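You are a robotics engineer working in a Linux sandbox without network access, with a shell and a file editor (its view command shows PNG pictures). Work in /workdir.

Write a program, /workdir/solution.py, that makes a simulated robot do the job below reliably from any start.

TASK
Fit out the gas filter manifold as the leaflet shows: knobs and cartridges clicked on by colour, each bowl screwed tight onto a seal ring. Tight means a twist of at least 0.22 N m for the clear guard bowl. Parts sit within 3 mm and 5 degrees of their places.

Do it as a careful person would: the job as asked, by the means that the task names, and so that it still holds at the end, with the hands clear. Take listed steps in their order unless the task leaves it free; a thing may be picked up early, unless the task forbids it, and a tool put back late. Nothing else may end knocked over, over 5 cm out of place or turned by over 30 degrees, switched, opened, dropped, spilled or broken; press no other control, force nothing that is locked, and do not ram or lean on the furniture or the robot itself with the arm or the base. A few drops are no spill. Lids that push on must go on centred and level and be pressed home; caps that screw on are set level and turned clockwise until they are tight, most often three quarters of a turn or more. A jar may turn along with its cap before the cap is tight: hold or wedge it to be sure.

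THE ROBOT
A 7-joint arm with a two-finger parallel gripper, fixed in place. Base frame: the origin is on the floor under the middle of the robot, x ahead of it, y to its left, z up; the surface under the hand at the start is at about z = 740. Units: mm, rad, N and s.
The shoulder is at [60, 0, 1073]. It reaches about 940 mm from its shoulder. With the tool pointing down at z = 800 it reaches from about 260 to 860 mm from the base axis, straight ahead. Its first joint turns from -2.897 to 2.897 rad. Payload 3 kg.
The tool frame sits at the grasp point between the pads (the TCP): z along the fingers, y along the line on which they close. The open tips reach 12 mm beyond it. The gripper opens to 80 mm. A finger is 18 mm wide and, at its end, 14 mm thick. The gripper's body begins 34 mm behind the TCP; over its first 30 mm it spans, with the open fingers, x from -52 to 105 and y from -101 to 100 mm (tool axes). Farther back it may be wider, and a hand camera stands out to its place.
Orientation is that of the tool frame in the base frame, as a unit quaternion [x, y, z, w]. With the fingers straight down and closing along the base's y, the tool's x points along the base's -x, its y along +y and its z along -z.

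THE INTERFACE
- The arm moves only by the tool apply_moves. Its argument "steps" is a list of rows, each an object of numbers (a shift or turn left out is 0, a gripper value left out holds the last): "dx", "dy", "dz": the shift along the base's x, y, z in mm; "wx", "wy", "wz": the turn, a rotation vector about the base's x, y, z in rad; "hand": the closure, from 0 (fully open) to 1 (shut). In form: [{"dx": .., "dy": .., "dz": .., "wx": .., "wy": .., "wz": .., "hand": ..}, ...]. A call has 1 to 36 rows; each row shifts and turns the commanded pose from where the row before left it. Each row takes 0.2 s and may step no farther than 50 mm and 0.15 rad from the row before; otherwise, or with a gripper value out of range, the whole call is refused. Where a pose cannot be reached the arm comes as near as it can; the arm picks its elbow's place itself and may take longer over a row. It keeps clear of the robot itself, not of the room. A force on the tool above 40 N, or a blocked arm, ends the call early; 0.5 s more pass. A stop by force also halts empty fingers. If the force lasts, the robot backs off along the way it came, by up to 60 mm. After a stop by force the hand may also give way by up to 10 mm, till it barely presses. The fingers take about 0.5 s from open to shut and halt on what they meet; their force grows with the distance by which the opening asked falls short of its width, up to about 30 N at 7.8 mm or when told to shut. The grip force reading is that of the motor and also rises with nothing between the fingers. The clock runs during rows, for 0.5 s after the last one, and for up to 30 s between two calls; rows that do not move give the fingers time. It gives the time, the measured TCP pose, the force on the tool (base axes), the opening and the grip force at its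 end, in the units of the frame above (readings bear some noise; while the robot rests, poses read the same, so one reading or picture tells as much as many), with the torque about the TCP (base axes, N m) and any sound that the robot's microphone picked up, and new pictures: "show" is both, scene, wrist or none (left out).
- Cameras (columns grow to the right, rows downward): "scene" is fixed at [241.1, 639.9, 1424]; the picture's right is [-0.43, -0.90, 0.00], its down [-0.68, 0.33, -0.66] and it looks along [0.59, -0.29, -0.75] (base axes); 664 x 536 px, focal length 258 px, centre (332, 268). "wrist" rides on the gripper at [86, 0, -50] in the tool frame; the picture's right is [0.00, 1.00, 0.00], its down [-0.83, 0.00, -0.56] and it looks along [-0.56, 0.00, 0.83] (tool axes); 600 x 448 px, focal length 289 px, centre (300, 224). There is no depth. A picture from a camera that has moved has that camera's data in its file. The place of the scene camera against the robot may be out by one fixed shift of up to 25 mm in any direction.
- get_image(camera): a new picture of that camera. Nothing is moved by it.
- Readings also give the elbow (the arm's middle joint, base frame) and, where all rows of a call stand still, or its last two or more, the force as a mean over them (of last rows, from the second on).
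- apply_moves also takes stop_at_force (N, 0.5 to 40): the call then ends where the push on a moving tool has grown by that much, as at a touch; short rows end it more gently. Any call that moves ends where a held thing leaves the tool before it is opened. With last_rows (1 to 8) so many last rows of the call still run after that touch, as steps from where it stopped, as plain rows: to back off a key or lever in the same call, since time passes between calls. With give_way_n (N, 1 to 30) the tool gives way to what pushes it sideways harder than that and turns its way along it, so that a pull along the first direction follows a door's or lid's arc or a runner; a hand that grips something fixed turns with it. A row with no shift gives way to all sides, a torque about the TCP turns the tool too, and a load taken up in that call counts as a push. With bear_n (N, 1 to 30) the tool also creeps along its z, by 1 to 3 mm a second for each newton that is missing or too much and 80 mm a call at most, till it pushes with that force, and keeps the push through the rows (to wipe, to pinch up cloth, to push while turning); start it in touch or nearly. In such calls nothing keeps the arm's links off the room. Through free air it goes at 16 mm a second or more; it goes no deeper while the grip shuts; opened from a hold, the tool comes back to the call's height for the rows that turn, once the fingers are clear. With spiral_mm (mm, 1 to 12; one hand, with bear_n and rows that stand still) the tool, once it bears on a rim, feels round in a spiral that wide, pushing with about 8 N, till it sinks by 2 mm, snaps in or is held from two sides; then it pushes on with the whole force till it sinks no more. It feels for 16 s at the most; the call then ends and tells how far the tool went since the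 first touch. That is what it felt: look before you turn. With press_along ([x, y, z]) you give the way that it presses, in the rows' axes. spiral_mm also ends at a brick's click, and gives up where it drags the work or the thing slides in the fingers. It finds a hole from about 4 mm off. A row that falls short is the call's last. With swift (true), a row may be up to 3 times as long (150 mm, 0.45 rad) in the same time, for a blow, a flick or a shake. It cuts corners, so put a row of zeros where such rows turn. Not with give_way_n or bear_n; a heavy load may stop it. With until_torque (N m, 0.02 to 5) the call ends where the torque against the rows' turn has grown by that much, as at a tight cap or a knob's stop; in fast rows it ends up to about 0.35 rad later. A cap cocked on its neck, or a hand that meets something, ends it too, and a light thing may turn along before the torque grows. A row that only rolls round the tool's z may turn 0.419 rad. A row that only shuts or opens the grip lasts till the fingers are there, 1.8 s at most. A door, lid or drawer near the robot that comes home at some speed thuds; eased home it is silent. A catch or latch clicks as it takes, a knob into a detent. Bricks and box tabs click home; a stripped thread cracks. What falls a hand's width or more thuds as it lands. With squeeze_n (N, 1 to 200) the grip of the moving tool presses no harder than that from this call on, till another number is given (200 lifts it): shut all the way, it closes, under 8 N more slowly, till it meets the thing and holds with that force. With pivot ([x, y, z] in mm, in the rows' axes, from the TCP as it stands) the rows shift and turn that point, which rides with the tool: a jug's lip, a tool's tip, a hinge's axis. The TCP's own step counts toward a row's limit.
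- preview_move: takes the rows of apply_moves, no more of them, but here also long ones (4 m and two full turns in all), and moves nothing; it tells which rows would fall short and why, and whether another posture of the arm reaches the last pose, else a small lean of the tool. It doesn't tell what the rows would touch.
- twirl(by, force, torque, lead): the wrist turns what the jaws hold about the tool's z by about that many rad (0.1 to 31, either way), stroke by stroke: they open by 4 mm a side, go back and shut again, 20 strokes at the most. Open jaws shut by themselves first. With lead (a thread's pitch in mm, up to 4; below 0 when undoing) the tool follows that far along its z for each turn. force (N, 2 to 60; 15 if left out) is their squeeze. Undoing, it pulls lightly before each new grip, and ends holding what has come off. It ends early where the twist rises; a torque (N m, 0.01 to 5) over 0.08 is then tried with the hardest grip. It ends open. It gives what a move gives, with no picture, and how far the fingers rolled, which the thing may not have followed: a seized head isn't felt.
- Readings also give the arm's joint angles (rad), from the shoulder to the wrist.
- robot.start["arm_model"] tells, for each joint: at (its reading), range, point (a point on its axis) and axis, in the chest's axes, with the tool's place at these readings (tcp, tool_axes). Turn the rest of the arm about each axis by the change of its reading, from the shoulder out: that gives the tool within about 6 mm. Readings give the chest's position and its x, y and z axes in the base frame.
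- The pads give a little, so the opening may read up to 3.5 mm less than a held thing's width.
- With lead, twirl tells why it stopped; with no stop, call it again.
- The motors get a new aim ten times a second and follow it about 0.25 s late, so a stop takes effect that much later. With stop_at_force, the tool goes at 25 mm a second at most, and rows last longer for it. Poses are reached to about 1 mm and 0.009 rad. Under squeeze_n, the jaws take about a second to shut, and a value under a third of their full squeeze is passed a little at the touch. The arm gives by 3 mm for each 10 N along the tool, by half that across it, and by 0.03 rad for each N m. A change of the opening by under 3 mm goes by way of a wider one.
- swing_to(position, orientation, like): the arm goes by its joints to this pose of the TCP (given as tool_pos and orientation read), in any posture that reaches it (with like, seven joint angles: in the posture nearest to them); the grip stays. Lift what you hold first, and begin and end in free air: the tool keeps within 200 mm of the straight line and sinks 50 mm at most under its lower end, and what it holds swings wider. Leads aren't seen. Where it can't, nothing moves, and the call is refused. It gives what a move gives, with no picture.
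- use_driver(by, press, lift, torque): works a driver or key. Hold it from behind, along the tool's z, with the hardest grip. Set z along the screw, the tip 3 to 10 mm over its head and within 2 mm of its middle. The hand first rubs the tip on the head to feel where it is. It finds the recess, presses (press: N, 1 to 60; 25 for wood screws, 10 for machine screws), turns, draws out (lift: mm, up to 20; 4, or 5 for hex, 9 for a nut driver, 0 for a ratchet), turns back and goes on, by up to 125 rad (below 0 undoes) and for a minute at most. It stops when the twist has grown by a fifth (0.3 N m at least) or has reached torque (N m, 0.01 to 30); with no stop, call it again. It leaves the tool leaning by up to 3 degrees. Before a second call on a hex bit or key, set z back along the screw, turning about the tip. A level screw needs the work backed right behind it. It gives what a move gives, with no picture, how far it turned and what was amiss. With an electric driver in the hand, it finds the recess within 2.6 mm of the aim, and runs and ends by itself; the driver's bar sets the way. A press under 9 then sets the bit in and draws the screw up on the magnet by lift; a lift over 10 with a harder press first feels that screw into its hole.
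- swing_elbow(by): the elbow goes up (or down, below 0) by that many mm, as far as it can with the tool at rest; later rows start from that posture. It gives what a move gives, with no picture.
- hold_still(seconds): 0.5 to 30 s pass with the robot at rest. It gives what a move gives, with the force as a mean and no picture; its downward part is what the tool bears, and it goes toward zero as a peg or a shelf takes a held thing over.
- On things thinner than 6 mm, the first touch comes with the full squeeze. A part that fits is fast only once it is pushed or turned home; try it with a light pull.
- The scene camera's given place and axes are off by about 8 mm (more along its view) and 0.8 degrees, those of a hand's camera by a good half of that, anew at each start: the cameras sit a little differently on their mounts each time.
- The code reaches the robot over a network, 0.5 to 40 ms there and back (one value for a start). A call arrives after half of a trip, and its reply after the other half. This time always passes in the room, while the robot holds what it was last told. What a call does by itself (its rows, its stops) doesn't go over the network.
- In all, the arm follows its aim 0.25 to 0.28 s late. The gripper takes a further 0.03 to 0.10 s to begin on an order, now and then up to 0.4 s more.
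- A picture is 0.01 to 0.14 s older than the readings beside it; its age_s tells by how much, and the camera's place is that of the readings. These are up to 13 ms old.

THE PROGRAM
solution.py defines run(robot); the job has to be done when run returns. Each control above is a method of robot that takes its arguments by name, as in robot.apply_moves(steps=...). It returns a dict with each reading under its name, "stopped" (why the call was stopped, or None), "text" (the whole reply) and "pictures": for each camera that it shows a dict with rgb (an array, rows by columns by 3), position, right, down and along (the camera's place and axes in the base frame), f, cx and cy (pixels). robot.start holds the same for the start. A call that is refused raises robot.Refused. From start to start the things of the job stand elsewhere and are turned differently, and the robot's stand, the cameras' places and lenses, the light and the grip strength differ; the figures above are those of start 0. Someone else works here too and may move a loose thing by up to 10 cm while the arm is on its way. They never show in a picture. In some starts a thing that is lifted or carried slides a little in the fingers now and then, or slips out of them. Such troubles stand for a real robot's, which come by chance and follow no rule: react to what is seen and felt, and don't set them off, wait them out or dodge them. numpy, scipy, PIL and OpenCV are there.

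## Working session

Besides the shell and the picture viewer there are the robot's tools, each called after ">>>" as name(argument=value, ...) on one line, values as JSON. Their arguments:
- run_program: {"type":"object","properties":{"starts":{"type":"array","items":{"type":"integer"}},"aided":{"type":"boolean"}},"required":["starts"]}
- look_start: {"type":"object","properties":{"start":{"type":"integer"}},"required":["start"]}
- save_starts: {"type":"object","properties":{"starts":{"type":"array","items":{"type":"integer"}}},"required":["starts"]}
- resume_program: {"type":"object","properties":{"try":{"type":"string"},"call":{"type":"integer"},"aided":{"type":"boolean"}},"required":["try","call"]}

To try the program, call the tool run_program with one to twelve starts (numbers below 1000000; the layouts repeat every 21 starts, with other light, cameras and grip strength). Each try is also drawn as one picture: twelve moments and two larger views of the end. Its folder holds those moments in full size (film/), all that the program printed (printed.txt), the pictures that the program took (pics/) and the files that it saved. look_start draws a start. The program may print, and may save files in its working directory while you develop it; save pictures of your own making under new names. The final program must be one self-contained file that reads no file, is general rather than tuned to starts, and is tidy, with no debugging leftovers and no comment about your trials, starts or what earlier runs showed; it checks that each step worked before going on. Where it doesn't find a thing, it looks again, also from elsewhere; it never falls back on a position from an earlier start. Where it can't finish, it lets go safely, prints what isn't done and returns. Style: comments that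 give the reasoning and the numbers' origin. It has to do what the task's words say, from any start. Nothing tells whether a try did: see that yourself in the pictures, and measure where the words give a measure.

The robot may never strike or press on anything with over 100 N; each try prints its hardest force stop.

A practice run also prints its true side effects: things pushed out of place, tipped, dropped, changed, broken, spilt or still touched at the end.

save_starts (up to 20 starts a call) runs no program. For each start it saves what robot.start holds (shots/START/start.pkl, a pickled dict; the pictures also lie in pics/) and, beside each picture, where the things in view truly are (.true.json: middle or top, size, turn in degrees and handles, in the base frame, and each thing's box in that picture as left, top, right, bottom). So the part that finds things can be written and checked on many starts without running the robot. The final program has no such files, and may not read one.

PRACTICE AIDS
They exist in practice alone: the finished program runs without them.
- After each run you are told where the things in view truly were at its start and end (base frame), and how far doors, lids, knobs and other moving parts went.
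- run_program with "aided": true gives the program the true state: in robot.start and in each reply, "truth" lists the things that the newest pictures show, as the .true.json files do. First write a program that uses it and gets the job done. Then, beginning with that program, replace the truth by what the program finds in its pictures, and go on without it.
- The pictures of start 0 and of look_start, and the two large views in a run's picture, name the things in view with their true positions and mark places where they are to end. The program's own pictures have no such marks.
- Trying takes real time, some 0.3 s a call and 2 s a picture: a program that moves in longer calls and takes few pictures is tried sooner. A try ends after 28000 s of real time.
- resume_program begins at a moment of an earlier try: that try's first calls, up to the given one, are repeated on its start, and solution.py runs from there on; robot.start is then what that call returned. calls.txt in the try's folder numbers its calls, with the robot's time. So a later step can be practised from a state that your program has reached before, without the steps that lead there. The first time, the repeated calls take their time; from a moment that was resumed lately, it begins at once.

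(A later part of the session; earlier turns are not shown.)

```bash
cd /workdir && cat src/8_job.py
```

```text
# ---------------------------------------------------------------------------
# The job
# ---------------------------------------------------------------------------

# Headings (from the shoulder's line of sight), slants and distances of the camera.
CALIBRATION = ((0, 0.55, 330), (1.2, 0.55, 290), (1.2, 0.2, 290), (-1.2, 0.2, 290), (-1.2, 0.55, 290))
WIDE = ((-1.1, 0.55, 370), (0, 0.7, 380), (0, 0.25, 370), (1.1, 0.55, 370))
CLOSE = ((-1.3, 0.6, 230), (0, 0.75, 230), (0, 0.2, 230), (1.3, 0.6, 230))
TIGHT = 0.3  # N m: the task's 0.22 with room for the error of the reading
PITCH = 2.0  # how far a bowl sinks in one turn


class Job:
    def __init__(self, robot):
        self.robot, self.arm = robot, Arm(robot)
        self.random = np.random.default_rng(0)
        self.mount = np.zeros(6)
        self.scene = None
        self.hunts_left = 0           # searches of the whole table that may still end in vain
        self.part = self.grip = None  # the part in the hand, and its pose in the tool frame
        picture = robot.start["pictures"]["wrist"]
        self.eye = (picture["position"] - self.arm.p) @ self.arm.R
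        self.sight = np.array(picture["along"]) @ self.arm.R

    # Moving and looking

    def planner(self, part, cramped=False):
        return Planner(self.scene, self.arm.model, part, cramped)

    def travel(self, p, R):
        """To a pose, or to as near above it as leaves room all round."""
        arm, skin, step = self.arm, hand_skin(self.arm.width), 40
        if self.part:  # gently, as one carries small things near a table's edge
            skin, step = np.r_[skin, self.grip.skin(8)], 14
        ways = self.planner(self.part).ways((arm.aim_p, arm.aim_R), (p, R), skin)
        if not any(arm.sweep(path, step) for path in ways):
            raise Trouble("the arm finds no way there")

    def lower(self, by):
        """Straight down among things. A touch sends the hand back up, to see what has changed."""
        arm = self.arm
        if by > 0 and arm.shift(-by * UP, step=5, stop_at_force=5):
            self.check_grip()
            self.scene.failures.append((arm.p, arm.R))
            if self.part:
                self.part.misses += 1
            arm.shift(20 * UP, step=5)
            self.hunt(arm.p)
            raise Trouble("the hand touched something on its way down")

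    def look(self):
        """A picture from the hand. It also shows whether a held part has shifted."""
        arm, part, grip = self.arm, self.part, self.grip
        arm.shift(np.zeros(3), show="wrist")  # a row at rest, since a picture is older than the readings
        view = View(arm.reply["pictures"]["wrist"], arm, self.mount)
        if part:
            if search_hold(grip, arm, view):
                part.standing = False  # such a hold is too unsure for a seat: the part is stood up and taken anew
            part.p, part.R = arm.p + arm.R @ grip.p, arm.R @ grip.R
            view.in_front.append(part.skin(8))
            view.remount(self.mount)
        return view

    def look_round(self, target, vantages):
        """Pictures of a point from several sides; flatter ones where the arm does not reach over it."""
        model, views = self.arm.model, []
        bearing = model.polar(target, DOWN)[0]
        for heading, slant, distance in vantages:
            tips = np.arctan2(-self.sight[0], self.sight[2]) - slant - span(0, 0.9, 0.1)
            R = yawed(bearing + heading) @ turn(np.outer(tips, [0, 1, 0])) @ DOWN
            p = target - R @ (self.eye + distance * self.sight)
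            for easy in np.flatnonzero(model.solve(p, R)[1] < 1)[:1]:
                try:
                    self.travel(p[easy], R[easy])
                    views.append(self.look())
                except Trouble as trouble:
                    print(f"One view is left out: {trouble}.")
        return views

    # Finding

    def find_manifold(self):
        """Pans over the table till the manifold shows; seen from five sides it also calibrates the camera."""
        arm = self.arm
        for bearing in (None, 0.5, 1.0, -0.5, 0, -1.0, 1.5, -1.5):
            if bearing is not None:  # at a height that clears the leaflet
                path = np.linspace(arm.model.polar(arm.aim_p, arm.aim_R), [bearing, 480, 0, 0, 0, 0], 40)
                path[:, 2] = TABLE + 320
                arm.sweep(path)
            value, found = search_manifold(self.look(), self.random)
            if value < 0.45:  # other things reach 0.3
                continue
            found.p[2] = TABLE
            self.scene = self.scene or Scene(found, self.random)
            self.scene.manifold = found
            self.scene.move_fitted()
            views = self.look_round(found.at(0, 0, DECK), CALIBRATION)
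            if len(views) > 2 and fit(found, views, leeway([20, 20, 0], [0, 0, 0.05]), self.scene.parts,
                                      reaches=(12, 9, 6, 4, 3, 2, 2, 2), mount=self.mount).min() > 0.45:
                self.scene.move_fitted()
                return views
        raise Trouble("the manifold is not to be found")

    def survey(self):
        """Maps the table: the parts lie about the boards on either side of the manifold."""
        views = self.find_manifold()
        for side in (-1, 1):
            views += self.look_round(self.scene.manifold.at(20, 330 * side, 60), WIDE[::-side])
        self.scene.map_table(views)
        for shape, count in self.missing():
            self.scene.find_parts(shape, count, views)

    def missing(self):
        """Shapes of which parts are not accounted for, and how many; the plainest to see first."""
        needed = [(make(colour), 1) for make in (cartridge, knob) for colour in STATIONS] + [(ring(), 3), (bowl(), 3)]
        known = [(part.shape.kind, part.shape.colour) for part in self.scene.parts]
        counts = [(shape, count - known.count((shape.kind, shape.colour))) for shape, count in needed]
        return [(shape, count) for shape, count in counts if count > 0]

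    def hunt(self, near):
        """Checks the loose parts about a point and looks for missing ones: there first, then all over the table."""
        scene, near = self.scene, np.r_[near[:2], TABLE + 30]
        places = sorted((scene.manifold.at(x, y, 30) for x in (-150, 80) for y in (-450, -150, 150, 450)),
                        key=lambda place: norm(place - near)) if self.hunts_left else []
        views = []
        for place, vantages in [(near, CLOSE), (near, WIDE[::-1]), *((place, WIDE) for place in places)]:
            views = views[-4:] + self.look_round(place, vantages)
            for part in scene.loose():
                seeing = nearest_views(part.middle, views)
                nearby = part is not self.part and len(seeing) > 1 and norm(part.middle - place) < 220
                if nearby and scene.likeness(part, seeing) < 0.35:
                    scene.parts.remove(part)
            known = len(scene.parts)
            for shape, count in self.missing() if len(views) > 2 else []:
                scene.find_parts(shape, count, views)
            for part in scene.parts[known:]:
                part.views = views if place is near and norm(part.middle - near) < 130 else []
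            if not self.missing():
                return
        self.hunts_left = max(self.hunts_left - 1, 0)

    def find_again(self, part):
        """Forgets where a part was thought to be, and looks for it from there."""
        self.scene.parts.remove(part)
        self.hunt(part.middle)

    def measure_manifold(self, views):
        """It stands loose, so it is measured anew before and after each part goes on."""
        scene, stand, others = self.scene, self.scene.manifold, self.scene.others(self.part)
        if sum(stand.outline(view, others)[2].sum() for view in views) < 15:
            return  # a slanted hand may get only a glimpse of one edge, which would mislead
        fits = []
        for reaches in ((3, 2, 2), (10, 7, 5, 3, 2, 2)):  # the wide search alone may take shadows for edges
            moved = Thing(stand.shape, stand.p, stand.R)
            share = fit(moved, views, leeway([3, 3, 0], [0, 0, 0.02]), others, reaches=reaches).max()
            fits.append((share, moved))
        share, moved = max(fits, key=lambda pair: pair[0])
        if share < 0.35:
            self.find_manifold()
            raise Trouble("the manifold was not where it had been")
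        scene.manifold = moved
        scene.move_fitted()

    # Picking up

    def next_move(self, kind):
        """The part to take next, with its grip: one in the way, else one that is due.

        Where there is no good grip on it, its neighbours go first; a cramped grip is the last resort.
        """
        scene, shoulder = self.scene, self.arm.model.shoulder
        due = sorted((part for part in scene.loose() if part.shape.kind == kind),
                     key=lambda part: (not part.standing, norm(part.p - shoulder)))
        for wanted in ([part for part in scene.loose() if scene.in_the_way(part)], due):
            gaps = {other: min(norm(other.middle - part.middle) for part in wanted)
                    for other in scene.loose() if wanted and other not in wanted}
            neighbours = [other for other in gaps if gaps[other] < 170]  # within the sweep of the palm and the camera
            neighbours.sort(key=lambda other: gaps[other] - other.middle[2])  # the near and the tall hinder most
            for part, cramped in [(part, False) for part in wanted + neighbours] + [(part, True) for part in wanted]:
                if not part.standing and not part.views:  # which way up it lies shows only from near by
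                    self.find_again(part)
                    return None
                choice = self.planner(part, cramped).choose_grip(self.seat_for(part, kind))
                if choice:
                    return part, *choice
        for part in due[:1]:
            self.find_again(part)
        raise Trouble(f"no {kind} can be gripped" if due else f"a {kind} is not to be found")

    def seat_for(self, part, kind):
        """The part as it would sit on the manifold; None if its turn has not come or something lies there."""
        scene = self.scene
        for colour, place in scene.free_seats(part.shape.kind).items():
            if part.shape.kind == kind and part.shape.colour in (colour, None):
                seat = Thing(part.shape, scene.manifold.at(*place), scene.manifold.R, place)
                column = seat.p + np.outer(span(0, 100, 5), UP)
                strays = [other for other in scene.loose() if other is not part]
                if not any(other.covers(column, part.shape.radius + 3).any() for other in strays):
                    return seat
        return None

    def approach(self, part, grip, R):
        """Brings the open fingers round a part, making sure on the way that it is still there."""
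        arm, scene = self.arm, self.scene
        self.travel(part.p - R @ grip.p + HOVER * UP, R)
        arm.jaws(opening_for(part.shape))
        views = list(part.views)
        for last in (False, True):
            views.append(self.look())
            scene.refine(part, views)
            if scene.likeness(part, views[-1:]) < 0.4:
                self.find_again(part)
                raise Trouble(f"the {part} was not where it had been")
            if not last and scene.seems_reversed(part, views[-1:]):
                part.p, part.R, part.standing = part.at(0, 0, part.shape.length), part.R @ DOWN, False
                part.views = views
                raise Trouble(f"the {part} is the other way round")
            R = turn(swing(R @ grip.axis, part.axis)) @ R
            p = part.p - R @ grip.p
            arm.align(R)
            arm.settle(np.r_[p[:2], arm.p[2]], 0.8 if last else 2.0)
            if not last:
                self.lower(arm.p[2] - p[2] - 45)  # at 45 the tips are still above the part
        if not arm.shift((p[2] - arm.p[2]) * UP, step=4, stop_at_force=4):
            arm.settle(p, 0.8)
        elif arm.p[2] > p[2] + 3:
            scene.failures.append((p, R))
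            arm.shift(20 * UP, step=5)
            self.find_again(part)
            raise Trouble(f"the fingers met something at the {part}")

    def pick(self, part, grip, R):
        arm = self.arm
        self.approach(part, grip, R)
        if not by_ends(grip):  # the pads bring the axis into the plane between them, turning it where they take it
            axis, height = unit(part.axis @ arm.R * [1, 0, 1]), (arm.p - part.p) @ part.axis
            foot = (part.at(0, 0, height) - arm.p) @ arm.R * [1, 0, 1] - height * axis
            grip = Thing(part.shape, foot, np.c_[np.cross([0, 1, 0], axis), [0, 1, 0], axis])
        self.part, self.grip = part, grip
        arm.jaws(0)
        self.check_grip()
        start = arm.aim_p
        if arm.shift(15 * UP, step=3, rest=3, stop_at_force=12) or arm.force[2] < -3:  # no part weighs over 1 N
            self.check_grip()
            self.scene.failures.append((start, R))
            arm.line(start, step=3, stop_at_force=12)
            self.let_go()
            self.find_again(part)
            raise Trouble(f"the {part} is caught")

    def check_grip(self):
        """The opening reads up to 3.5 mm less than the width held, and a bowl is 5 thinner than its collar."""
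        part = self.part
        if not part:
            return
        width = part.shape.length if by_ends(self.grip) else 2 * part.shape.radius
        if not -10 < self.arm.width - width < 2.5:
            self.scene.failures.append((self.arm.p, self.arm.R))
            self.let_go()
            self.find_again(part)
            raise Trouble(f"the {part} is not in the fingers")

    def let_go(self):
        arm, part = self.arm, self.part
        part.p, part.R, part.views = arm.p + arm.R @ self.grip.p, arm.R @ self.grip.R, []
        self.part = self.grip = None
        arm.jaws(opening_for(part.shape))

    # Putting down

    def put(self, kind):
        """Takes the held part to its seat, or else to a free spot from where the next grip can."""
        arm, part, grip = self.arm, self.part, self.grip
        seat = self.seat_for(part, kind) if part.standing and part.misses < 2 else None
        name, goal, R = self.planner(part).choose_goal(grip, seat)
        goal, entry = (seat, SEATS[kind][2]) if name == "seat" else (goal, 0)
        self.travel(goal.p - R @ grip.p + (entry + 35) * UP, R)
        views = []
        for last in (False, True):
            self.check_grip()
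            views.append(self.look())
            if (goal is seat and not part.standing) or angle_between(part.axis, goal.axis) > 0.1:
                raise Trouble(f"the {part} has gone askew in the fingers")
            if goal is seat:
                self.measure_manifold(views)
                seat.p = self.scene.manifold.at(*seat.seat)
            if not last:
                arm.settle(np.r_[goal.p[:2], part.p[2]], 1.5, grip.p)
                self.lower(part.p[2] - goal.p[2] - entry - 14)
        if goal is seat:
            arm.settle(seat.p + (entry + 5) * UP, 0.45, grip.p)
            self.seat_part(seat)
        else:
            self.set_down(name)

    def set_down(self, name):
        arm, part = self.arm, self.part
        arm.shift(-min(28, arm.tips - TABLE - 1.5) * UP, step=1.2, stop_at_force=2.5)
        self.check_grip()
        self.let_go()
        part.standing = name == "stand"
        if part.standing:
            part.p, part.R = np.r_[part.middle[:2], TABLE], np.eye(3)
        else:  # should it have to be laid down once more, then in another way
            self.scene.failures.append((arm.p, arm.R))
        arm.shift(45 * UP, step=8)
        if part.misses > 1:  # it may be the wrong way up
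            self.find_again(part)

    # Fitting

    def above(self, seat):
        """How far the held part still is from its seat."""
        return (self.arm.p + self.arm.R @ self.grip.p - seat.p)[2]

    def press(self, seat, force, step=1.0):
        """Down till the part bears with that force. It aims well past home: the arm gives 0.3 mm for each newton."""
        self.arm.shift(-(self.above(seat) + 0.3 * force + 10) * UP, step=step, stop_at_force=force)
        self.check_grip()
        return self.arm.heard

    def feel(self):
        """From a rim, feels round for the hole."""
        self.arm.shift(np.zeros(3), bear_n=9, spiral_mm=4, press_along=[0, 0, -1])
        self.arm.take_aim()
        self.check_grip()
        return self.arm.heard

    def click_on(self, seat):
        """A knob snaps at 2 N and a cartridge at 10. Unheard, a part is tried with a light pull."""
        force = {"knob": 6, "cartridge": 15}[seat.shape.kind]
        if "snap" in self.press(seat, force, 0.8) or "snap" in self.feel() or "snap" in self.press(seat, force, 0.8):
            return True
        resists = self.above(seat) < 3 and self.arm.shift(6 * UP, step=0.3, stop_at_force=3.5)
        return bool(resists) and self.above(seat) < 4

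    def work_on(self, seat):
        """A ring has 0.6 mm of play, and swings in the pads where it catches: it is worked on in small circles."""
        arm, entry = self.arm, SEATS["ring"][2]
        rows = np.arange(32)
        for radius in (1.5, 2.2, 2.8):
            top = arm.aim_p + (entry + 3 - self.above(seat)) * UP
            helix = top + yawed(rows * np.pi / 4)[:, 0] * radius - np.outer(rows * 0.35, UP)
            arm.line(top, step=3)
            if not arm.follow([(p, arm.aim_R) for p in helix], stop_at_force=16):
                arm.line(np.r_[top[:2], arm.aim_p[2]])
            self.press(seat, 7)
            if arm.tips < seat.p[2] + 1.5 or self.above(seat) < 2.5:  # caught on one side, it stays 6 mm high
                arm.shift(1.2 * UP)  # the tips are not to scrape the deck as they open
                return True
        return False

    def set_on(self, seat):
        """A bowl comes to rest on its thread 6 mm short of home, but on top of the boss at 8."""
        self.press(seat, 4)
        if self.above(seat) > SHORT + 1.2:
            self.feel()
        return self.above(seat) < SHORT + 4

    def seat_part(self, seat):
        arm, part = self.arm, self.part
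        kind = part.shape.kind
        if not {"ring": self.work_on, "bowl": self.set_on}.get(kind, self.click_on)(seat):
            part.misses += 1
            arm.shift(20 * UP, step=3, stop_at_force=15)
            raise Trouble(f"the {part} did not go onto its seat")
        self.let_go()
        if kind == "bowl":
            self.screw(part, seat)
        part.seat = seat.seat
        self.scene.move_fitted()
        arm.shift(50 * UP, step=8)

    def screw(self, part, seat):
        """Turns a bowl that rests on its thread till it is tight. The hand takes it anew, square on the thread."""
        arm = self.arm
        grip = Thing(part.shape, 110 * UP, DOWN)
        part.p, part.R = seat.p + SHORT * UP, seat.R
        if angle_between(arm.R[:, 2], -UP) > 0.05 or arm.p[2] < part.at(0, 0, 100)[2]:
            R = self.planner(part).reach([grip], part.p[None], part.R[None], 0)[1][0, 0]
            arm.shift(45 * UP, step=8)
            self.travel(part.at(0, 0, 155), R)
            self.measure_manifold([self.look()])
            part.p = self.scene.manifold.at(*seat.seat) + SHORT * UP
            arm.settle(np.r_[part.p[:2], arm.p[2]], 0.8)
            self.lower(arm.p[2] - part.at(0, 0, 110)[2])
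        arm.settle(part.at(0, 0, 110), 0.4)
        turned = 0
        for _ in range(4):
            rolled, why = arm.twirl(12, force=25, torque=TIGHT, lead=PITCH)
            turned += rolled
            if "torque" in why and turned * PITCH / (2 * np.pi) > SHORT - 1.5:
                return
            if why and "torque" not in why:
                break
        arm.twirl(-min(turned + 2, 31), force=25, lead=-PITCH)  # it is cocked, or the thread has not taken
        arm.jaws(opening_for(part.shape))
        arm.shift(45 * UP, step=8)
        self.find_again(part)
        raise Trouble(f"the {part} did not come tight on its ring")

    def inspect(self):
        """Looks over the uppermost part on each stem and port. One that is not home counts as loose again."""
        scene = self.scene
        fitted = [part for kind in SEATS for part in scene.parts if part.seat and part.shape.kind == kind]
        if not fitted:
            return
        views = self.look_round(scene.manifold.at(0, 0, 60), CLOSE)
        if len(views) < 3:
            raise Trouble("the manifold cannot be seen from all sides")
        self.measure_manifold(views)
        for part in {part.seat[:2]: part for part in fitted}.values():
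            if not scene.is_home(part, views):
                self.find_again(part)
                raise Trouble(f"the {part} does not sit right")

    # The whole

    def fit_all(self, kinds):
        """Takes up parts and puts them down till every seat of these kinds is filled, the earlier kinds first."""
        self.hunts_left, upset = 3, False
        for _ in range(24):  # a part may take three moves, and its neighbours some more
            try:
                self.check_grip()
                due = [kind for kind in kinds if self.scene.free_seats(kind)]
                if not self.part and (upset or not due):  # a mishap may have undone what was fitted
                    self.inspect()
                    upset = False
                    if not due:
                        return
                if not self.part:
                    if self.missing() and self.hunts_left:
                        self.hunt(self.scene.manifold.p)
                    move = self.next_move(due[0])
                    if not move:
                        continue
                    self.pick(*move)
                self.put(due[0] if due else None)
            except (Trouble, self.robot.Refused) as trouble:
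                print(f"Trying again: {trouble}.")
                upset = True
        raise Trouble(f"the tries at the {kinds[-1]}s are used up")

    def give_up(self):
        """Puts down what the hand holds: on a free spot if there is one, else where it is."""
        if self.part:
            self.part.misses = 0
            try:
                self.put(None)
            except (Trouble, self.robot.Refused):
                if self.part:
                    self.arm.shift(-max(self.arm.p[2] - TABLE, 0) * UP, step=3, stop_at_force=3)
                    self.let_go()
        for kind in SEATS:
            for colour in self.scene.free_seats(kind) if self.scene else STATIONS:
                print(f"Not done: the {kind} at the {colour} station.")

    def run(self):
        arm = self.arm
        try:
            arm.line(np.r_[arm.p[:2], max(arm.p[2], TABLE + 300)])
            self.survey()
            for step in range(len(SEATS)):
                self.fit_all(list(SEATS)[:step + 1])
            print("Done: all knobs, rings, cartridges and bowls are fitted.")
        except (Trouble, self.robot.Refused) as trouble:
            print(f"Giving up: {trouble}.")
            self.give_up()
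        arm.shift(60 * UP, step=10)


def run(robot):
    Job(robot).run()
```

```bash
cd /workdir && cat src/2_arm.py src/5_find.py
```

```text
# ---------------------------------------------------------------------------
# The arm
# ---------------------------------------------------------------------------

class Kinematics:
    """The arm's own model, for judging many tool poses without moving."""

    def __init__(self, start):
        model = start["arm_model"]
        origin, axes = np.array(start["chest position"]), np.array(start["chest axes"])
        self.zero = np.array(model["at"])
        self.low, self.high = np.array(model["range"]).T
        self.points = origin + np.array(model["point"]) @ axes
        self.axes = unit(np.array(model["axis"]) @ axes)
        self.tcp = origin + np.array(model["tcp"]) @ axes
        self.tool = (np.array(model["tool_axes"]) @ axes).T
        self.shoulder = self.points[0]

    def forward(self, q):
        """Joint points, joint axes, TCP and tool axes for rows of joint angles."""
        R, t = np.tile(np.eye(3), (len(q), 1, 1)), np.zeros((len(q), 3))
        points, axes = [], []
        for point, axis, angle in zip(self.points, self.axes, (q - self.zero).T):
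            points.append(R @ point + t)
            axes.append(R @ axis)
            R = R @ turn(np.outer(angle, axis))
            t = points[-1] - R @ point
        return np.stack(points, 1), np.stack(axes, 1), R @ self.tcp + t, R @ self.tool

    def polar(self, p, R):
        """A pose as (bearing, radius, height, lean x, lean y, roll) about the shoulder.

        Paths that are straight in these keep the arm's shape and never wind the last
        joint past its ends; the roll is unwrapped about the middle of that joint's range.
        """
        offset = p - self.shoulder
        bearing = np.arctan2(offset[..., 1], offset[..., 0])
        local = yawed(-bearing) @ R
        lean = swing(-UP, local[..., 2])
        level = turn(-lean) @ local
        middle = -(self.low[6] + self.high[6]) / 2
        roll = np.arctan2(-level[..., 0, 1], level[..., 1, 1])
        roll = (roll - middle + np.pi) % (2 * np.pi) - np.pi + middle
        return np.stack([bearing, norm(offset[..., :2]), p[..., 2], lean[..., 0], lean[..., 1], roll], -1)

    def pose(self, polar):
        bearing, radius, height, lean_x, lean_y, roll = np.moveaxis(polar, -1, 0)
        p = np.stack([self.shoulder[0] + radius * np.cos(bearing),
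                      self.shoulder[1] + radius * np.sin(bearing), height], -1)
        lean = turn(np.stack([lean_x, lean_y, 0 * roll], -1))
        return p, yawed(bearing) @ lean @ yawed(roll) @ DOWN

    def solve(self, p, R):
        """Elbow-up joint angles for rows of poses, and the strain of each (inf: out of reach)."""
        polar = self.polar(p, R)
        q = np.tile([0, 0.4, 0, 2.0, 0, 0.8, 0], (len(p), 1))
        q[:, 0], q[:, 6] = polar[:, 0], -polar[:, 5]
        for _ in range(30):
            points, axes, tcp, tool = self.forward(q)
            # 300 mm weigh as much as one radian, about the length of a link.
            miss = np.c_[(p - tcp) / 300, rotvec(R @ tool.transpose(0, 2, 1))]
            J = np.concatenate([np.cross(axes, tcp[:, None] - points) / 300, axes], 2)
            inverse = J @ np.linalg.inv(J.transpose(0, 2, 1) @ J + 1e-3 * np.eye(6))
            relax = -q * [0, 0, 0.3, 0, 0.1, 0, 0]  # spare freedom keeps the arm in one plane
            rest = miss - np.einsum("nji,nj->ni", J, relax)
            step = relax + np.einsum("nji,ni->nj", inverse, rest)
            q = q + step / np.maximum(1, np.abs(step).max(1) / 0.35)[:, None]
            q[:, 3] = np.maximum(q[:, 3], 0.6)  # the elbow is straight at 0.47
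            q = np.clip(q, self.low + 0.12, self.high - 0.12)
        room = np.minimum(q - self.low, self.high - q).min(1)
        # With joint 6 near zero the hand lines up with the forearm, and joint 5 may flip.
        strain = (ramp(q[:, 5], 0.4, -0.1) + ramp(q[:, 3], 1.0, 0.6)
                  + ramp(np.abs(q[:, 4]), 0.9, 1.7) + ramp(room, 0.45, 0.12))
        reached = (norm(miss) < 0.006) & (q[:, 5] > -0.15) & (np.abs(q[:, 4]) < 1.8)
        return q, np.where(reached, strain, np.inf)


class Arm:
    """Sends moves, and keeps track of the commanded and the measured pose."""

    def __init__(self, robot):
        self.robot = robot
        self.model = Kinematics(robot.start)
        self.note(robot.start)
        self.take_aim()

    def note(self, reply):
        self.reply = reply
        self.p = np.array(reply["tool_pos"], float)
        self.R = Rotation.from_quat(reply["orientation"]).as_matrix()
        self.width = reply["gripper_width"]
        self.force = np.array(reply.get("mean force", reply["contact_force"]), float)
        self.heard = str(reply.get("heard", ""))
        return reply

    @property
    def tips(self):
        """Height of the fingers' lowest point."""
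        return min((self.p + grid(*zip(*box)) @ self.R.T)[:, 2].min() for box in finger_boxes(self.width))

    def take_aim(self):
        """After a stop the robot commands the pose that it measures."""
        self.aim_p, self.aim_R = self.p.copy(), self.R.copy()

    def rows(self, poses):
        p, R, rows = self.aim_p, self.aim_R, []
        for next_p, next_R in poses:
            values = np.r_[next_p - p, rotvec(next_R @ R.T)]
            rows.append(dict(zip(("dx", "dy", "dz", "wx", "wy", "wz"), map(float, values))))
            p, R = next_p, next_R
        return rows

    def follow(self, poses, **options):
        """Runs through the poses, a row each. Returns why it stopped early, or None."""
        heard = ""
        for first in range(0, len(poses), 36):
            piece = poses[first:first + 36]
            self.note(self.robot.apply_moves(steps=self.rows(piece), **options))
            self.heard = heard = heard + self.heard
            if self.reply["stopped"]:
                self.take_aim()
                return self.reply["stopped"]
            self.aim_p, self.aim_R = piece[-1]
        return None

    def line(self, p, R=None, step=30.0, rest=0, **options):
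        """Straight to a pose in rows of at most step mm, then so many rows at rest."""
        R = self.aim_R if R is None else R
        shift, twist = p - self.aim_p, rotvec(R @ self.aim_R.T)
        count = int(max(1, np.ceil(norm(shift) / step), np.ceil(norm(twist) / min(0.12, step / 100))))
        poses = [(self.aim_p + shift * s, turn(twist * s) @ self.aim_R) for s in np.arange(1, count + 1) / count]
        return self.follow(poses + poses[-1:] * rest, **options)

    def shift(self, by, **options):
        return self.line(self.aim_p + by, **options)

    def align(self, R):
        if norm(rotvec(R @ self.aim_R.T)) > 0.01:
            self.line(self.aim_p, R)

    def settle(self, target, within, point=np.zeros(3)):
        """Joint friction leaves the tool up to 3 mm off: aims beside a target till a point of the tool is on it.

        The 0.01 rad that it leaves in the axes stay; turning by so little only shakes the joints.
        """
        for _ in range(6):
            miss = target - self.p - self.R @ point
            if norm(miss * [1, 1, 0.4]) < within or self.shift(0.8 * miss, step=3, rest=1, stop_at_force=8):
                return

    def jaws(self, opening):
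        self.note(self.robot.apply_moves(steps=[{"hand": float(np.clip(1 - opening / 80, 0, 1))}]))
        if self.reply["stopped"]:
            self.take_aim()

    def twirl(self, by, **options):
        """Turns what the jaws hold along a thread. Returns how far, and why it stopped."""
        self.note(self.robot.twirl(by=float(by), **options))
        self.take_aim()
        return abs(self.reply.get("fingers rolled", 0)), self.reply["stopped"] or ""

    def sweep(self, path, step=40.0):
        """Straight up to a path in polar form and along it. Returns False, unmoved, if it is out of reach."""
        p, R = self.model.pose(path)
        cost = np.maximum(norm(np.diff(p, axis=0)) / step, norm(rotvec(R[1:] @ R[:-1].transpose(0, 2, 1))) / 0.13)
        done = np.r_[0, np.cumsum(cost + 1e-6)]
        rows = np.stack([np.interp(span(0, done[-1], 1), done, column) for column in path.T], 1)
        poses = list(zip(*self.model.pose(rows)))
        stride = int(np.ceil(len(poses) / 35))
        if "would fall short" in self.robot.preview_move(steps=self.rows(poses[:-1:stride] + poses[-1:])):
            return False
        stopped = (norm(poses[0][0] - self.aim_p) > 2 and self.line(*poses[0], step)) or self.follow(poses[1:])
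        if stopped:
            raise Trouble(f"the arm was stopped on its way ({stopped})")
        # The robot's own choice of elbow drifts sideways over many moves, till poses fall out of reach.
        if abs(self.reply["joint angles"][2] - self.model.solve(self.p[None], self.R[None])[0][0, 2]) > 0.4:
            self.shift(40 * UP)
            self.swing_to(self.aim_p, self.aim_R)
            self.line(*poses[-1])
        return True

    def swing_to(self, p, R):
        """By the joints into the elbow-up posture; only for free air."""
        q, _ = self.model.solve(p[None], R[None])
        try:
            self.note(self.robot.swing_to(position=p.tolist(), like=q[0].tolist(),
                                          orientation=Rotation.from_matrix(R).as_quat().tolist()))
        except self.robot.Refused as refusal:
            raise Trouble(f"the arm cannot get there ({refusal})")
        self.take_aim()


# ---------------------------------------------------------------------------
# Finding things in pictures: seeds, then a coarse search, then a fit to the edges
# ---------------------------------------------------------------------------

def likeness(shape, p, R, views, reach, others=()):
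    """Mean edge contrast of rows of poses: near 1 for a plain sight of the thing, 0 for none."""
    total, seen, usual = np.zeros(len(p)), np.zeros(len(p)), shape.usual(R)
    for view in views:
        points, normals, shown = shape.outline(p, R, view.eye)
        contrast, in_sight = view.contrast(points, normals, shape.shades, reach)
        for other in others:
            in_sight = in_sight & ~other.hides(points[0], view.eye)
        # A mark that the pose turns away counts 0.4: less than one found, more than one missed.
        total += np.sum(((contrast - 0.4) * shown + 0.4 * usual) * in_sight, 1)
        seen += np.sum(usual * in_sight, 1)
    return total / np.maximum(seen, 0.5 * len(views) * usual.sum(1))  # a glimpse of a corner proves little


def seeds(views, shade, plan, heights, size, floor, hollow=False):
    """Middles of blobs (or level hoops) of that size above the floor that show the shade from all sides; best first."""
    # Black begins above the boards' grey; the colours are full at 1.5.
    low, high = (2.2, 3.2) if shade == "black" else (0.1, 1.0)
    total, count = np.zeros((2, len(heights), plan.size, plan.size), np.float32)
    for view in views:
        image = np.float32(np.dstack([ramp(view.maps[SHADES.index(shade)] / FULL, low, high) * view.open, view.open]))
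        for layer, height in enumerate(heights):
            laid = view.on_plane(image, plan, height)
            total[layer] += laid[..., 0]
            count[layer] += laid[..., 1]
    agreed = (total / np.maximum(count, min(3, len(views)))) ** 2 * (heights[:, None, None] > floor)
    if hollow:
        inward = size / 2 - norm(np.indices((13, 13)).T - 6) * plan.cell
        rim, hole = np.abs(inward) < 0.7 * plan.cell, inward > 1.5 * plan.cell
        blobs = ndimage.convolve(ndimage.gaussian_filter1d(agreed, 0.7, 0), [rim / rim.sum() - hole / hole.sum()])
    else:
        blur = size / plan.cell / 4
        borders = ("constant" if len(heights) > 1 else "nearest", "nearest", "nearest")
        blobs = ndimage.gaussian_filter(agreed, blur, mode=borders)
        blobs -= ndimage.gaussian_filter(blobs, (0, 3 * blur, 3 * blur))
    cells = np.argwhere((blobs == ndimage.maximum_filter(blobs, 5)) & (blobs > 0.02))
    cells = cells[np.argsort(-blobs[tuple(cells.T)])]
    return np.c_[plan.points(cells[:, 1:]), heights[cells[:, 0]]]


def climb(score, p, R, pivot, spread, random):
    """Improves rows of poses by breeding the best. spread: mm and rad, each about the base's axes."""
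    for size in (1, 0.8, 0.6, 0.45, 0.3, 0.2, 0):
        scores = score(p, R, max(2.0, 4.5 * size))
        best = np.argsort(-scores)[:10]
        if size == 0:
            return scores[best[0]], p[best[0]], R[best[0]]
        parents = np.repeat(best, 9)
        step = random.normal(size=(len(parents), 6)) * spread * size
        step[::9] = 0
        centres = p[parents] + R[parents] @ pivot + step[:, :3]
        R = turn(step[:, 3:]) @ R[parents]
        p = centres - R @ pivot


def nearest_views(point, views):
    return sorted((view for view in views if view.sees(point)), key=lambda view: norm(view.eye - point))[:6]


def search_part(shape, seed, views, random):
    """The best pose of a part with its coloured or black piece near a seed, and its likeness."""
    views = nearest_views(seed, views)
    anchors = {"cartridge": (8, 40, 87), "bowl": (110,)}.get(shape.kind, (shape.length / 2,))
    tilt = min(7 / shape.length, 0.2)
    level = yawed(random.uniform(0, 2 * np.pi, 300))[:, 0]
    # Standing comes first and gets a bonus: a free pose fits stray edges a little better.
    postures = [(np.tile(UP, (120, 1)), 0, 0.09), (unit(level + random.normal(size=(300, 1)) * 0.1 * UP), tilt, 0),
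                (unit(random.normal(size=(300, 3))), tilt, 0), (np.tile(-UP, (60, 1)), 0, 0)]

    def score(p, R, reach):
        return likeness(shape, p, R, views, reach) * (lowest(shape, p, R[:, :, 2]) > TABLE - 3)

    found = [(0, None)]
    for axes, tilt, bonus in postures:
        axes = axes if shape.kind != "ring" else axes[axes[:, 2] > 0.5]  # a ring has no top or bottom
        p = seed + random.normal(size=axes.shape) * shape.radius / 4 - random.choice(anchors, (len(axes), 1)) * axes
        sunk = TABLE - lowest(shape, p, axes)
        p[:, 2] += np.maximum(sunk, 0)
        resting = (sunk < 15) & (sunk > -55)  # nothing to rest on is higher than the manifold's nipples
        if len(views) > 2 and resting.sum() > 5:
            R = frame_along(axes[resting])
            value, p, R = climb(score, p[resting], R, UP * shape.length / 2, [3, 3, 3, tilt, tilt, tilt], random)
            found.append((value + bonus, Thing(shape, p, R)))
            found[-1][1].standing = bonus > 0
    return max(found, key=lambda pair: pair[0])


def leeway(shift, twist, axes=np.eye(3)):
    """How far a pose may be out along and about three axes, as the columns of a 6 x 6 matrix."""
    return np.kron(np.eye(2), axes) * np.r_[np.broadcast_to(shift, 3), np.broadcast_to(twist, 3)]


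def fit(thing, views, freedom, others=(), pivot=np.zeros(3), reaches=(6, 4, 3, 2, 2), mount=None):
    """Moves a thing within its leeway till its outline lies on the edges in the pictures.

    Given a mount, the camera's mounting error is solved for as well and written into it.
    Returns, for each view, the share of the outline that found an edge within a pixel.
    """
    start, R, shape = thing.at(*pivot), thing.R, thing.shape
    if mount is not None:
        freedom = block_diag(freedom, leeway(8, 0.015))  # the task's figures for a camera's error
    x = np.zeros(freedom.shape[1])
    for reach in reaches:
        rows, misses, weights, shares = [], [], [], []
        for view in views:
            points, normals, shown = thing.outline(view, others)
            offset, weight, scale = view.edges(points, normals, shape.shades, reach)
            row = np.c_[normals, np.cross(points - thing.at(*pivot), normals)]
            if mount is not None:
                row = np.c_[row, -normals @ view.axes, -np.cross(points - view.eye, normals) @ view.axes]
            rows.append(row @ freedom * scale[:, None])
            misses.append(offset * scale)
            weights.append(weight * shown)
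            shares.append(np.sum((weights[-1] > 0.2) & (np.abs(misses[-1]) < 1)) / max(shown.sum(), 8))
        rows, misses, weights = map(np.concatenate, (rows, misses, weights))
        step, trust = np.zeros_like(x), weights
        for _ in range(4):  # edges count as good to half a pixel; stray ones fade out
            weighted = rows.T * trust / 0.5 ** 2
            step = np.linalg.solve(weighted @ rows + np.eye(len(x)), weighted @ misses - x)
            trust = weights / (1 + ((misses - rows @ step) / (0.25 * reach)) ** 2)
        x = x + step
        change = freedom @ x
        thing.R = turn(change[3:6]) @ R
        thing.p = start + change[:3] - thing.R @ pivot
        if mount is not None:
            mount += (freedom @ step)[6:]
            for view in views:
                view.remount(mount)
    return np.array(shares)


def search_hold(grip, arm, view):
    """Updates a held part's pose in the tool frame from one picture. Returns whether it has gone askew.

    Mostly it just slides down between the pads. A picture tells that to about 2 mm; less counts as 0.
    A swing or a shift to the side has to show plainly, since glare and things behind it mimic those.
    """
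    shape, pads = grip.shape, np.array([0, 1, 0])
    down = unit(-arm.R[2] * (1 - pads))
    height = np.clip((5 * UP - grip.p) @ grip.axis, 0, shape.length)  # where the pads have it
    lever = max(height, shape.length - height, 25)
    sway = min(30, 0.7 * lever)
    # In mm: down, across, and the swing of its far end.
    moves = np.r_[grid(span(-4, 24, 0.5), [0], [0]), grid(span(-4, 20, 1.5), span(-8, 8, 2), span(-sway, sway, 1.5))]
    R = turn(np.outer(moves[:, 2] / lever, pads)) @ grip.R
    p = grip.at(0, 0, height) + moves[:, :2] @ [down, np.cross(pads, down)] - height * R[:, :, 2]
    spine = p[:, None] + span(0, shape.length, 4)[:, None] * R[:, None, :, 2]
    between_pads = ((np.abs(spine[..., 0]) < 11) & (spine[..., 2] < 13)).any(1)
    score = likeness(shape, arm.p + p @ arm.R.T, arm.R @ R, [view], 1.5) * between_pads
    score -= 0.004 * norm(moves)  # of two equal fits, the nearer is the likelier
    aside = np.abs(moves[:, 1:]).max(1)
    askew = score.max() > max(0.58, score[aside < 2.1].max() + 0.12)
    best = np.argmax(score - (aside > 0) * (not askew))
    if askew or score[best] > max(0.35, score[(aside == 0) & (norm(moves) < 1.6)].max() + 0.05):
        grip.p, grip.R = p[best], R[best]
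    return askew


def search_manifold(view, random):
    """The manifold in one picture, from any of its coloured discs, with its likeness."""
    shape, plan = manifold(), Plan(view.eye, 700, 4)
    yaws, found = yawed(np.arange(0, 2 * np.pi, 0.04)), [(0, None)]
    for colour, y in STATIONS.items():
        for seed in seeds([view], colour, plan, np.array([TABLE + DECK]), 36, TABLE)[:4]:
            # The height stays free, since the camera's place is not yet known well.
            value, p, R = climb(lambda p, R, reach: likeness(shape, p, R, [view], reach),
                                seed - yaws @ [STEM_ROW, y, DECK], yaws, UP * DECK, [3, 3, 4, 0, 0, 0.02], random)
            found.append((value, Thing(shape, p, R)))
    return max(found, key=lambda pair: pair[0])
```

```bash
cd /workdir && cat src/3_view.py src/4_shapes.py
```

```text
# ---------------------------------------------------------------------------
# Pictures of the hand camera
# ---------------------------------------------------------------------------

SHADES = ("green", "orange", "blue", "brass", "white", "black", "grey")
FULL = 40    # grey levels of a shade map that make one clear edge
TIPS = 12.3  # how far the fingers reach beyond the TCP


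def finger_boxes(opening):
    """Low and high corners of the fingers in the tool frame; they thicken toward the palm."""
    inner = opening / 2
    boxes = [((-9.5, inner, -4), (9.5, inner + 14.5, TIPS)),
             ((-10.5, inner, -16), (10.5, inner + 22, -4)),
             ((-11, inner, -34), (11, inner + 28, -16))]
    return boxes + [((low[0], -high[1], low[2]), (high[0], -low[1], high[2])) for low, high in boxes]


def shade_maps(rgb):
    """How much each pixel looks like each of SHADES, and how much like the bare table."""
    level = np.log(cv2.GaussianBlur(rgb, (0, 0), 0.6) + 8)
    red, blue, light = level[..., 0] - level[..., 1], level[..., 2] - level[..., 1], level.mean(2)
    # The blue table is the reference for colour cast and exposure. Against white
    # it reads 0.18 less red and 0.125 more blue than green, in log units.
    table = (red > -0.4) & (red < -0.05) & (blue - red > 0.12) & (np.abs(blue - 0.13) < 0.15) & (light > 4.3)
    if table.mean() > 0.03:
        red, blue = red - np.median(red[table]) - 0.18, blue - np.median(blue[table]) + 0.125
        light = light - np.median(light[table])
    else:
        light = light - np.median(light)
    green = ramp(-np.maximum(red, blue), 0.08, 0.35)
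    orange = ramp(red, 0.25, 0.55)  # brass reads 0.22, the orange parts 0.6
    navy = ramp(blue, 0.25, 0.5)
    brass = ramp(-blue, 0.25, 0.7) * (1 - orange) * (1 - green)
    # In bright light the red of an orange face is cut off, and only its lack of blue still tells.
    orange = np.maximum(orange, ramp(rgb[..., 0], 235, 250) * ramp(-blue, 0.1, 0.3))
    plain = (1 - ramp(np.maximum(np.abs(red), np.abs(blue)), 0.28, 0.45)) * (1 - orange)
    grey = plain * ramp(blue - red, 0.24, 0.12)
    # Relative to the table, the boards read -0.25 in light and black plastic -0.6 or less.
    white = plain * (np.clip(light + 0.8, 0, 1.3) / 0.3 + 0.7 * grey)
    black = plain * (np.clip(0.2 - light, 0, 1.4) / 0.35 + 0.7 * grey)
    maps = np.stack([1.5 * green, 1.5 * orange, 1.5 * navy, 1.5 * brass, white, black, 1.2 * grey])
    bare = plain * ramp(blue - red, 0.15, 0.23) * (light > -0.8)
    return (maps * FULL).astype(np.uint8), (bare * 255).astype(np.uint8)


class View:
    """One picture, with the camera's pose corrected by its mounting error."""

    def __init__(self, picture, arm, mount):
        self.rgb = np.array(picture["rgb"], np.uint8)
        self.maps, self.bare = shade_maps(self.rgb.astype(np.float32))
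        self.f = picture["f"]
        self.centre = np.array([picture["cx"], picture["cy"]]) - 0.5  # pixel centres are whole numbers
        self.given_eye = np.array(picture["position"], float)
        self.given_axes = Rotation.from_matrix(np.array([picture[k] for k in ("right", "down", "along")]).T).as_matrix()
        self.in_front = [arm.p + grid(*zip(*box)) @ arm.R.T for box in finger_boxes(arm.width)]
        self.remount(mount)

    def remount(self, mount):
        """Places the camera, and masks what is in front. mount: its shift and rotation vector, in its own axes."""
        self.eye = self.given_eye + self.given_axes @ mount[:3]
        self.axes = self.given_axes @ turn(mount[3:])
        hidden = np.ones(self.bare.shape, np.uint8)
        hidden[1:-1, 1:-1] = 0
        for corners in self.in_front:
            cv2.fillConvexPoly(hidden, cv2.convexHull(np.int32(np.round(self.project(corners)))), 1)
        self.open = cv2.dilate(hidden, np.ones((5, 5), np.uint8)) == 0

    def project(self, points):
        local = (points - self.eye) @ self.axes
        return self.f * local[..., :2] / np.maximum(local[..., 2:], 1e-3) + self.centre

    def pixels(self, points):
        """Row and column of each point; those outside land on the masked border."""
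        rows, columns = self.open.shape
        column, row = np.moveaxis(np.clip(self.project(points) + 0.5, 0, [columns - 1, rows - 1]).astype(int), -1, 0)
        return row, column

    def sees(self, points):
        return self.open[self.pixels(points)]

    def black(self, points):
        """The boards read up to 2.5 edges on that map, black plastic 3.3 or more."""
        return self.maps[(SHADES.index("black"), *self.pixels(points))] > 2.8 * FULL

    def on_plane(self, image, plan, height):
        """The image laid onto a level plane, in the cells of a Plan."""
        camera = np.array([[self.f, 0, self.centre[0]], [0, self.f, self.centre[1]], [0, 0, 1]])
        corner = np.r_[plan.corner, height] - self.eye
        warp = camera @ self.axes.T @ np.c_[[0, plan.cell, 0], [plan.cell, 0, 0], corner]
        laid = cv2.warpPerspective(image, warp, (plan.size, plan.size), flags=cv2.INTER_LINEAR | cv2.WARP_INVERSE_MAP)
        cells = np.arange(plan.size)
        laid[np.add.outer(cells * warp[2, 1], cells * warp[2, 0]) + warp[2, 2] < 1] = 0  # behind the camera
        return laid

    def contrast(self, points, normals, shades, reach):
        """How clearly each outline point parts its shade from the surroundings, and which are in sight."""
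        inner = self.pixels(points - 2 * normals)  # no deeper, since some rims are 4 mm thin
        outer = self.pixels(points + reach * normals)
        step = self.maps[(shades, *inner)].astype(np.float32) - self.maps[(shades, *outer)] * normals.any(-1)
        return np.clip(step / FULL, -0.3, 1), self.open[inner] & self.open[outer]

    def edges(self, points, normals, shades, reach):
        """Offset in mm of the likeliest edge along each normal, its weight, and the pixels per mm."""
        steps = np.arange(-reach - 2, reach + 2.01, 0.5)
        middle = self.project(points)
        stride = self.project(points + normals) - middle
        scale = np.maximum(norm(stride), 1e-6)
        line = (middle[:, None] + (stride / scale[:, None])[:, None] * steps[:, None]).astype(np.float32)

        def read(image):
            return cv2.remap(image, line, None, cv2.INTER_LINEAR).astype(np.float32)

        def slope(values):
            return ndimage.gaussian_filter1d(values, 1.4, axis=1, order=1, mode="nearest") * 2

        change = norm(slope(read(self.rgb)))
        shade = np.choose(shades[:, None], [read(layer) for layer in self.maps])
        fitting = ramp(-slope(shade), 0, 0.25 * FULL) + 0.05
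        peak = (change >= np.roll(change, 1, 1)) & (change >= np.roll(change, -1, 1)) & (np.abs(steps) <= reach)
        merit = peak * np.sqrt(change) * fitting * np.exp(-(steps / reach) ** 2)
        best, each = merit.argmax(1).clip(1, len(steps) - 2), np.arange(len(points))
        before, at, after = (change[each, best + k] for k in (-1, 0, 1))
        offset = steps[best] + 0.25 * np.clip((after - before) / np.maximum(2 * at - before - after, 1e-6), -2, 2)
        in_sight = read(self.open.view(np.uint8))[each, best] > 0
        weight = in_sight * peak[each, best] * ramp(at, 2, 12) * np.minimum(fitting[each, best] * 2, 1)
        return offset / scale, weight, scale


class Plan:
    """A square grid over the table; rows run along x and columns along y."""

    def __init__(self, centre, reach, cell):
        self.cell, self.size = cell, int(2 * reach / cell)
        self.corner = centre[:2] - reach

    def cells(self, points):
        index = np.clip((points[..., :2] - self.corner) / self.cell + 0.5, 0, self.size - 1).astype(int)
        return index[..., 0], index[..., 1]

    def points(self, cells):
        return self.corner + cells * self.cell

    def disc(self, radius):
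        side = 2 * int(round(radius / self.cell)) + 1
        return cv2.getStructuringElement(cv2.MORPH_ELLIPSE, (side, side))


# ---------------------------------------------------------------------------
# The things, as measured in close pictures and with the fingers
# ---------------------------------------------------------------------------

STATIONS = {"green": -88.0, "orange": 0.0, "blue": 88.0}  # along the manifold's y
STEM_ROW, PORT_ROW = -36.0, 25.0                          # along its x, away from the robot
DECK = 26.0                                               # the height of its body

# For each kind of part, in the leaflet's order: its row, the height of its underside when it is
# home, and how far above that it first has to pass over its stem, boss or nipple.
SEATS = {"knob": (STEM_ROW, DECK + 6, 10), "ring": (PORT_ROW, DECK, 12),
         "cartridge": (PORT_ROW, DECK + 12, 10), "bowl": (PORT_ROW, DECK + 4, 8)}
SHORT = 6.0  # how far above home a part rests before it is clicked on or screwed down


class Shape:
    """The edges by which a thing shows in a picture, and the solids that it fills.

    Its frame stands in the middle of its underside. Each edge point lies on a level circle,
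    at an angle that may depend on where the eye is: so one list gives the outline of a
    drum from any side. A straight edge is a row of circles without radius.
    """

    def __init__(self, kind, colour=None):
        self.kind, self.colour = kind, colour
        self.marks, self.drums, self.slabs = [], [], []

    def mark(self, shade, centre, radius, angle, spread=0, follows=0, upright=0, axial=0, face=0, sign=1, erect=0):
        """Edge points at angle + spread * (angle to the silhouette) + follows * (angle to the eye).

        upright: the edge runs along the axis. axial: it bounds the shade at its top (1) or bottom (-1).
        face: it shows only from above (1) or below (-1). erect: only while the thing stands (1) or lies (-1).
        sign: the shade is inside the circle (1), outside it (-1), or on it with no edge there (0).
        """
        columns = (*centre, radius, angle, spread, follows, upright, axial, face, sign, erect, SHADES.index(shade))
        self.marks = np.array([*self.marks, *np.stack(np.broadcast_arrays(*np.atleast_1d(*columns)), 1)])

    def circle(self, shade, height, radius, count, at=(0, 0), **options):
        self.mark(shade, (*at, height), radius, np.arange(count) * 2 * np.pi / count, **options)

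    def band(self, shade, low, high, radius, count, free=(), at=(0, 0), **options):
        """The outline of a drum; free lists its ends (-1, 1) that no other drum covers."""
        along = (np.arange(count) + 0.5) / count * 2 - 1
        for end, height in ((-1, low), (1, high)):
            centre = (*at, height)
            self.mark(shade, centre, radius, 0, along, follows=1, axial=end, face=-end * (end in free), **options)
            if end in free:
                self.mark(shade, centre, radius, np.pi * (1 + along), -along, follows=1, face=end, **options)
        for height in span(low, high, max(6, (high - low) / 8))[1:-1]:
            self.mark(shade, (*at, height), radius, 0, [-1, 1], follows=1, upright=1, **options)

    def rectangle(self, shade, height, half_x, half_y):
        for side in (0, 1):
            sign, along = 1 - 2 * side, np.linspace(-0.92, 0.92, 12)
            self.mark(shade, (sign * half_x, along * half_y, height), 0, side * np.pi)
            self.mark(shade, (along[::2] * half_x, sign * half_y, height), 0, sign * np.pi / 2)
        self.slabs.append((0, half_x, half_y, height))

    def outline(self, p, R, eye):
        """For rows of poses: edge points, their outward normals square to the sight, and which show."""
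        centres = self.marks[:, :3]
        radius, angle, spread, follows, upright, axial, face, sign, _, _ = self.marks[:, 3:].T
        to_eye = np.einsum("kj,kji->ki", eye - p, R)[:, None] - centres
        distance = np.maximum(norm(to_eye[..., :2]), 1e-6)
        angle = (angle + spread * np.arccos(np.minimum(radius / distance, 1))
                 + follows * np.arctan2(to_eye[..., 1], to_eye[..., 0]))
        cos, sin, zero = np.cos(angle), np.sin(angle), np.zeros_like(angle)
        radial = np.stack([cos, sin, zero], -1)
        tangent = np.where(upright[:, None] > 0, UP, np.stack([-sin, cos, zero], -1))
        normals = unit(np.cross(tangent, to_eye - radius[:, None] * radial))
        outward = np.where(axial != 0, axial * normals[..., 2], sign * np.sum(normals * radial, -1))
        shown = (face * to_eye[..., 2] >= 0) & ((distance > 1.3 * radius) | (upright + np.abs(axial) == 0))
        back = R.transpose(0, 2, 1)
        points = p[:, None] + (centres + radius[:, None] * radial) @ back
        return points, np.sign(outward)[..., None] * normals @ back, shown & self.suits(R)

    def suits(self, R):
        """Which marks belong to each row's posture."""
        return np.outer(np.abs(R[:, 2, 2]) - 0.75, self.marks[:, -2]) >= 0

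    def usual(self, R):
        """The marks that show from above: the measure against which a pose's edges are counted."""
        return self.suits(R) & (self.marks[:, -4] >= 0)

    @property
    def shades(self):
        return self.marks[:, -1].astype(int)

    def round(self, length, radius):
        """Declares the shape a part: one drum round its axis."""
        self.length, self.radius = length, radius
        self.drums.append((0, 0, 0, length, radius))
        return self


def knob(colour):
    shape = Shape("knob", colour)
    shape.band(colour, 0, 16.5, 12, 9, free=(-1, 1))
    shape.circle("white", 17, 6, 12, face=1)
    return shape.round(17, 12.5)


def cartridge(colour):
    shape = Shape("cartridge", colour)
    shape.band(colour, 0, 16, 13, 7, free=(-1,))
    shape.band(colour, 78, 95, 13, 7, free=(1,))
    shape.band("white", 56, 73, 12.4, 5)
    for height in (8, 87):
        shape.circle(colour, height, 4, 4, sign=0)
    return shape.round(95, 13)


def ring():
    shape = Shape("ring")
    shape.band("black", 0, 4, 21.5, 12, free=(-1, 1))
    shape.circle("black", 4, 17, 20, face=1, sign=-1)
    shape.circle("black", 0, 17, 20, face=-1, sign=-1)
    return shape.round(4, 21.5)


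def bowl():
    """The collar is a mirror: it shines only where it faces up."""
    shape = Shape("bowl")
    shape.band("black", 101, 119, 21, 12, free=(-1, 1))
    shape.band("grey", 0, 14, 22.5, 6, free=(-1, 1), erect=1)
    for height, face in ((14, 1), (0, -1)):
        shape.circle("white", height, 22, 10, face=face, erect=1)
        shape.circle("white", height, 17.3, 10, face=face, sign=-1, erect=1)
    for height, end in ((14, 1), (0, -1)):
        shape.mark("white", (0, 0, height), 22.5, 0, span(-0.6, 0.6, 0.12), follows=1, axial=end, erect=-1)
    for height in span(25, 90, 16):
        shape.mark("grey", (0, 0, height), 20, 0, [-1, 1], follows=1, upright=1, erect=-1)
    return shape.round(119, 22.5)


def manifold():
    shape = Shape("manifold")
    shape.rectangle("white", DECK, 57.3, 134.9)
    shape.slabs.append((PORT_ROW, 9, 165, 22))  # the gas fittings at its ends
    for colour, y in STATIONS.items():
        shape.circle(colour, DECK + 0.3, 17.8, 24, at=(STEM_ROW, y))
        shape.band("brass", DECK + 1, DECK + 12, 16.4, 6, free=(-1, 1), at=(PORT_ROW, y))
        shape.drums += [(STEM_ROW, y, DECK, DECK + 6, 8), (STEM_ROW, y, DECK, DECK + 16, 3),
                        (PORT_ROW, y, DECK, DECK + 12, 16.4), (PORT_ROW, y, DECK, DECK + 22, 4)]
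    return shape


def board(row, radius, height):
    """A board with three studs in a row: cartridge pegs or ring pedestals."""
    shape = Shape("board")
    shape.rectangle("grey", 10, 85, 110)
    shape.drums += [(row, y, 10, height, radius) for y in (-74, 0, 74)]
    return shape


class Thing:
    """A shape at the pose where it is believed to be."""

    def __init__(self, shape, p, R, seat=None):
        self.shape, self.p, self.R = shape, p, R
        self.standing = False  # squarely on a level support
        self.seat = seat       # once fitted: its place in the manifold's frame
        self.views = []        # close pictures that bear its pose out
        self.misses = 0        # tries in a row at its seat that failed

    def __str__(self):
        return " ".join(filter(None, (self.shape.colour, self.shape.kind)))

    @property
    def axis(self):
        return self.R[:, 2]

    @property
    def middle(self):
        return self.at(0, 0, self.shape.length / 2)

    def at(self, x, y, z):
        return self.p + self.R @ [x, y, z]

    def skin(self, step):
        return self.p + drum_skin(0, self.shape.length, self.shape.radius, step) @ self.R.T

    def outline(self, view, others):
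        """Its edge points and their normals, and which of them the view has in sight past the other things."""
        points, normals, shown = (a[0] for a in self.shape.outline(self.p[None], self.R[None], view.eye))
        shown &= view.sees(points) & normals.any(1)
        for other in others:
            shown &= ~other.hides(points, view.eye)
        return points, normals, shown

    def covers(self, points, margin):
        """Which points lie in a part, or within the margin of it."""
        local = (points - self.p) @ self.R
        return ((norm(local[..., :2]) < self.shape.radius + margin)
                & (np.abs(local[..., 2] - self.shape.length / 2) < self.shape.length / 2 + margin))

    def hides(self, points, eye):
        """Which points lie behind a part, seen from the eye."""
        rays = unit(points - eye)
        nearest = rays @ (self.middle - eye)
        depths = nearest[:, None] + span(-1, 1, 0.1) * np.hypot(self.shape.length / 2, self.shape.radius)
        in_front = depths < norm(points - eye)[:, None]
        return (self.covers(eye + rays[:, None] * depths[..., None], 1.5) & in_front).any(1)


def drum_skin(low, high, radius, step):
    """Points on the side and the ends of an upright drum."""
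    angle, height = grid(span(0, 2 * np.pi, step / max(radius, 1)), span(low, high, step)).T
    ends = grid(span(-radius, radius, step), span(-radius, radius, step), [low, high])
    return np.r_[np.c_[radius * np.cos(angle), radius * np.sin(angle), height], ends[norm(ends[:, :2]) < radius]]


def lowest(shape, p, axis):
    """Height of a part's lowest point, for rows of poses."""
    rise = axis[..., 2]
    return p[..., 2] + np.minimum(rise, 0) * shape.length - shape.radius * np.sqrt(np.maximum(1 - rise ** 2, 0))
```

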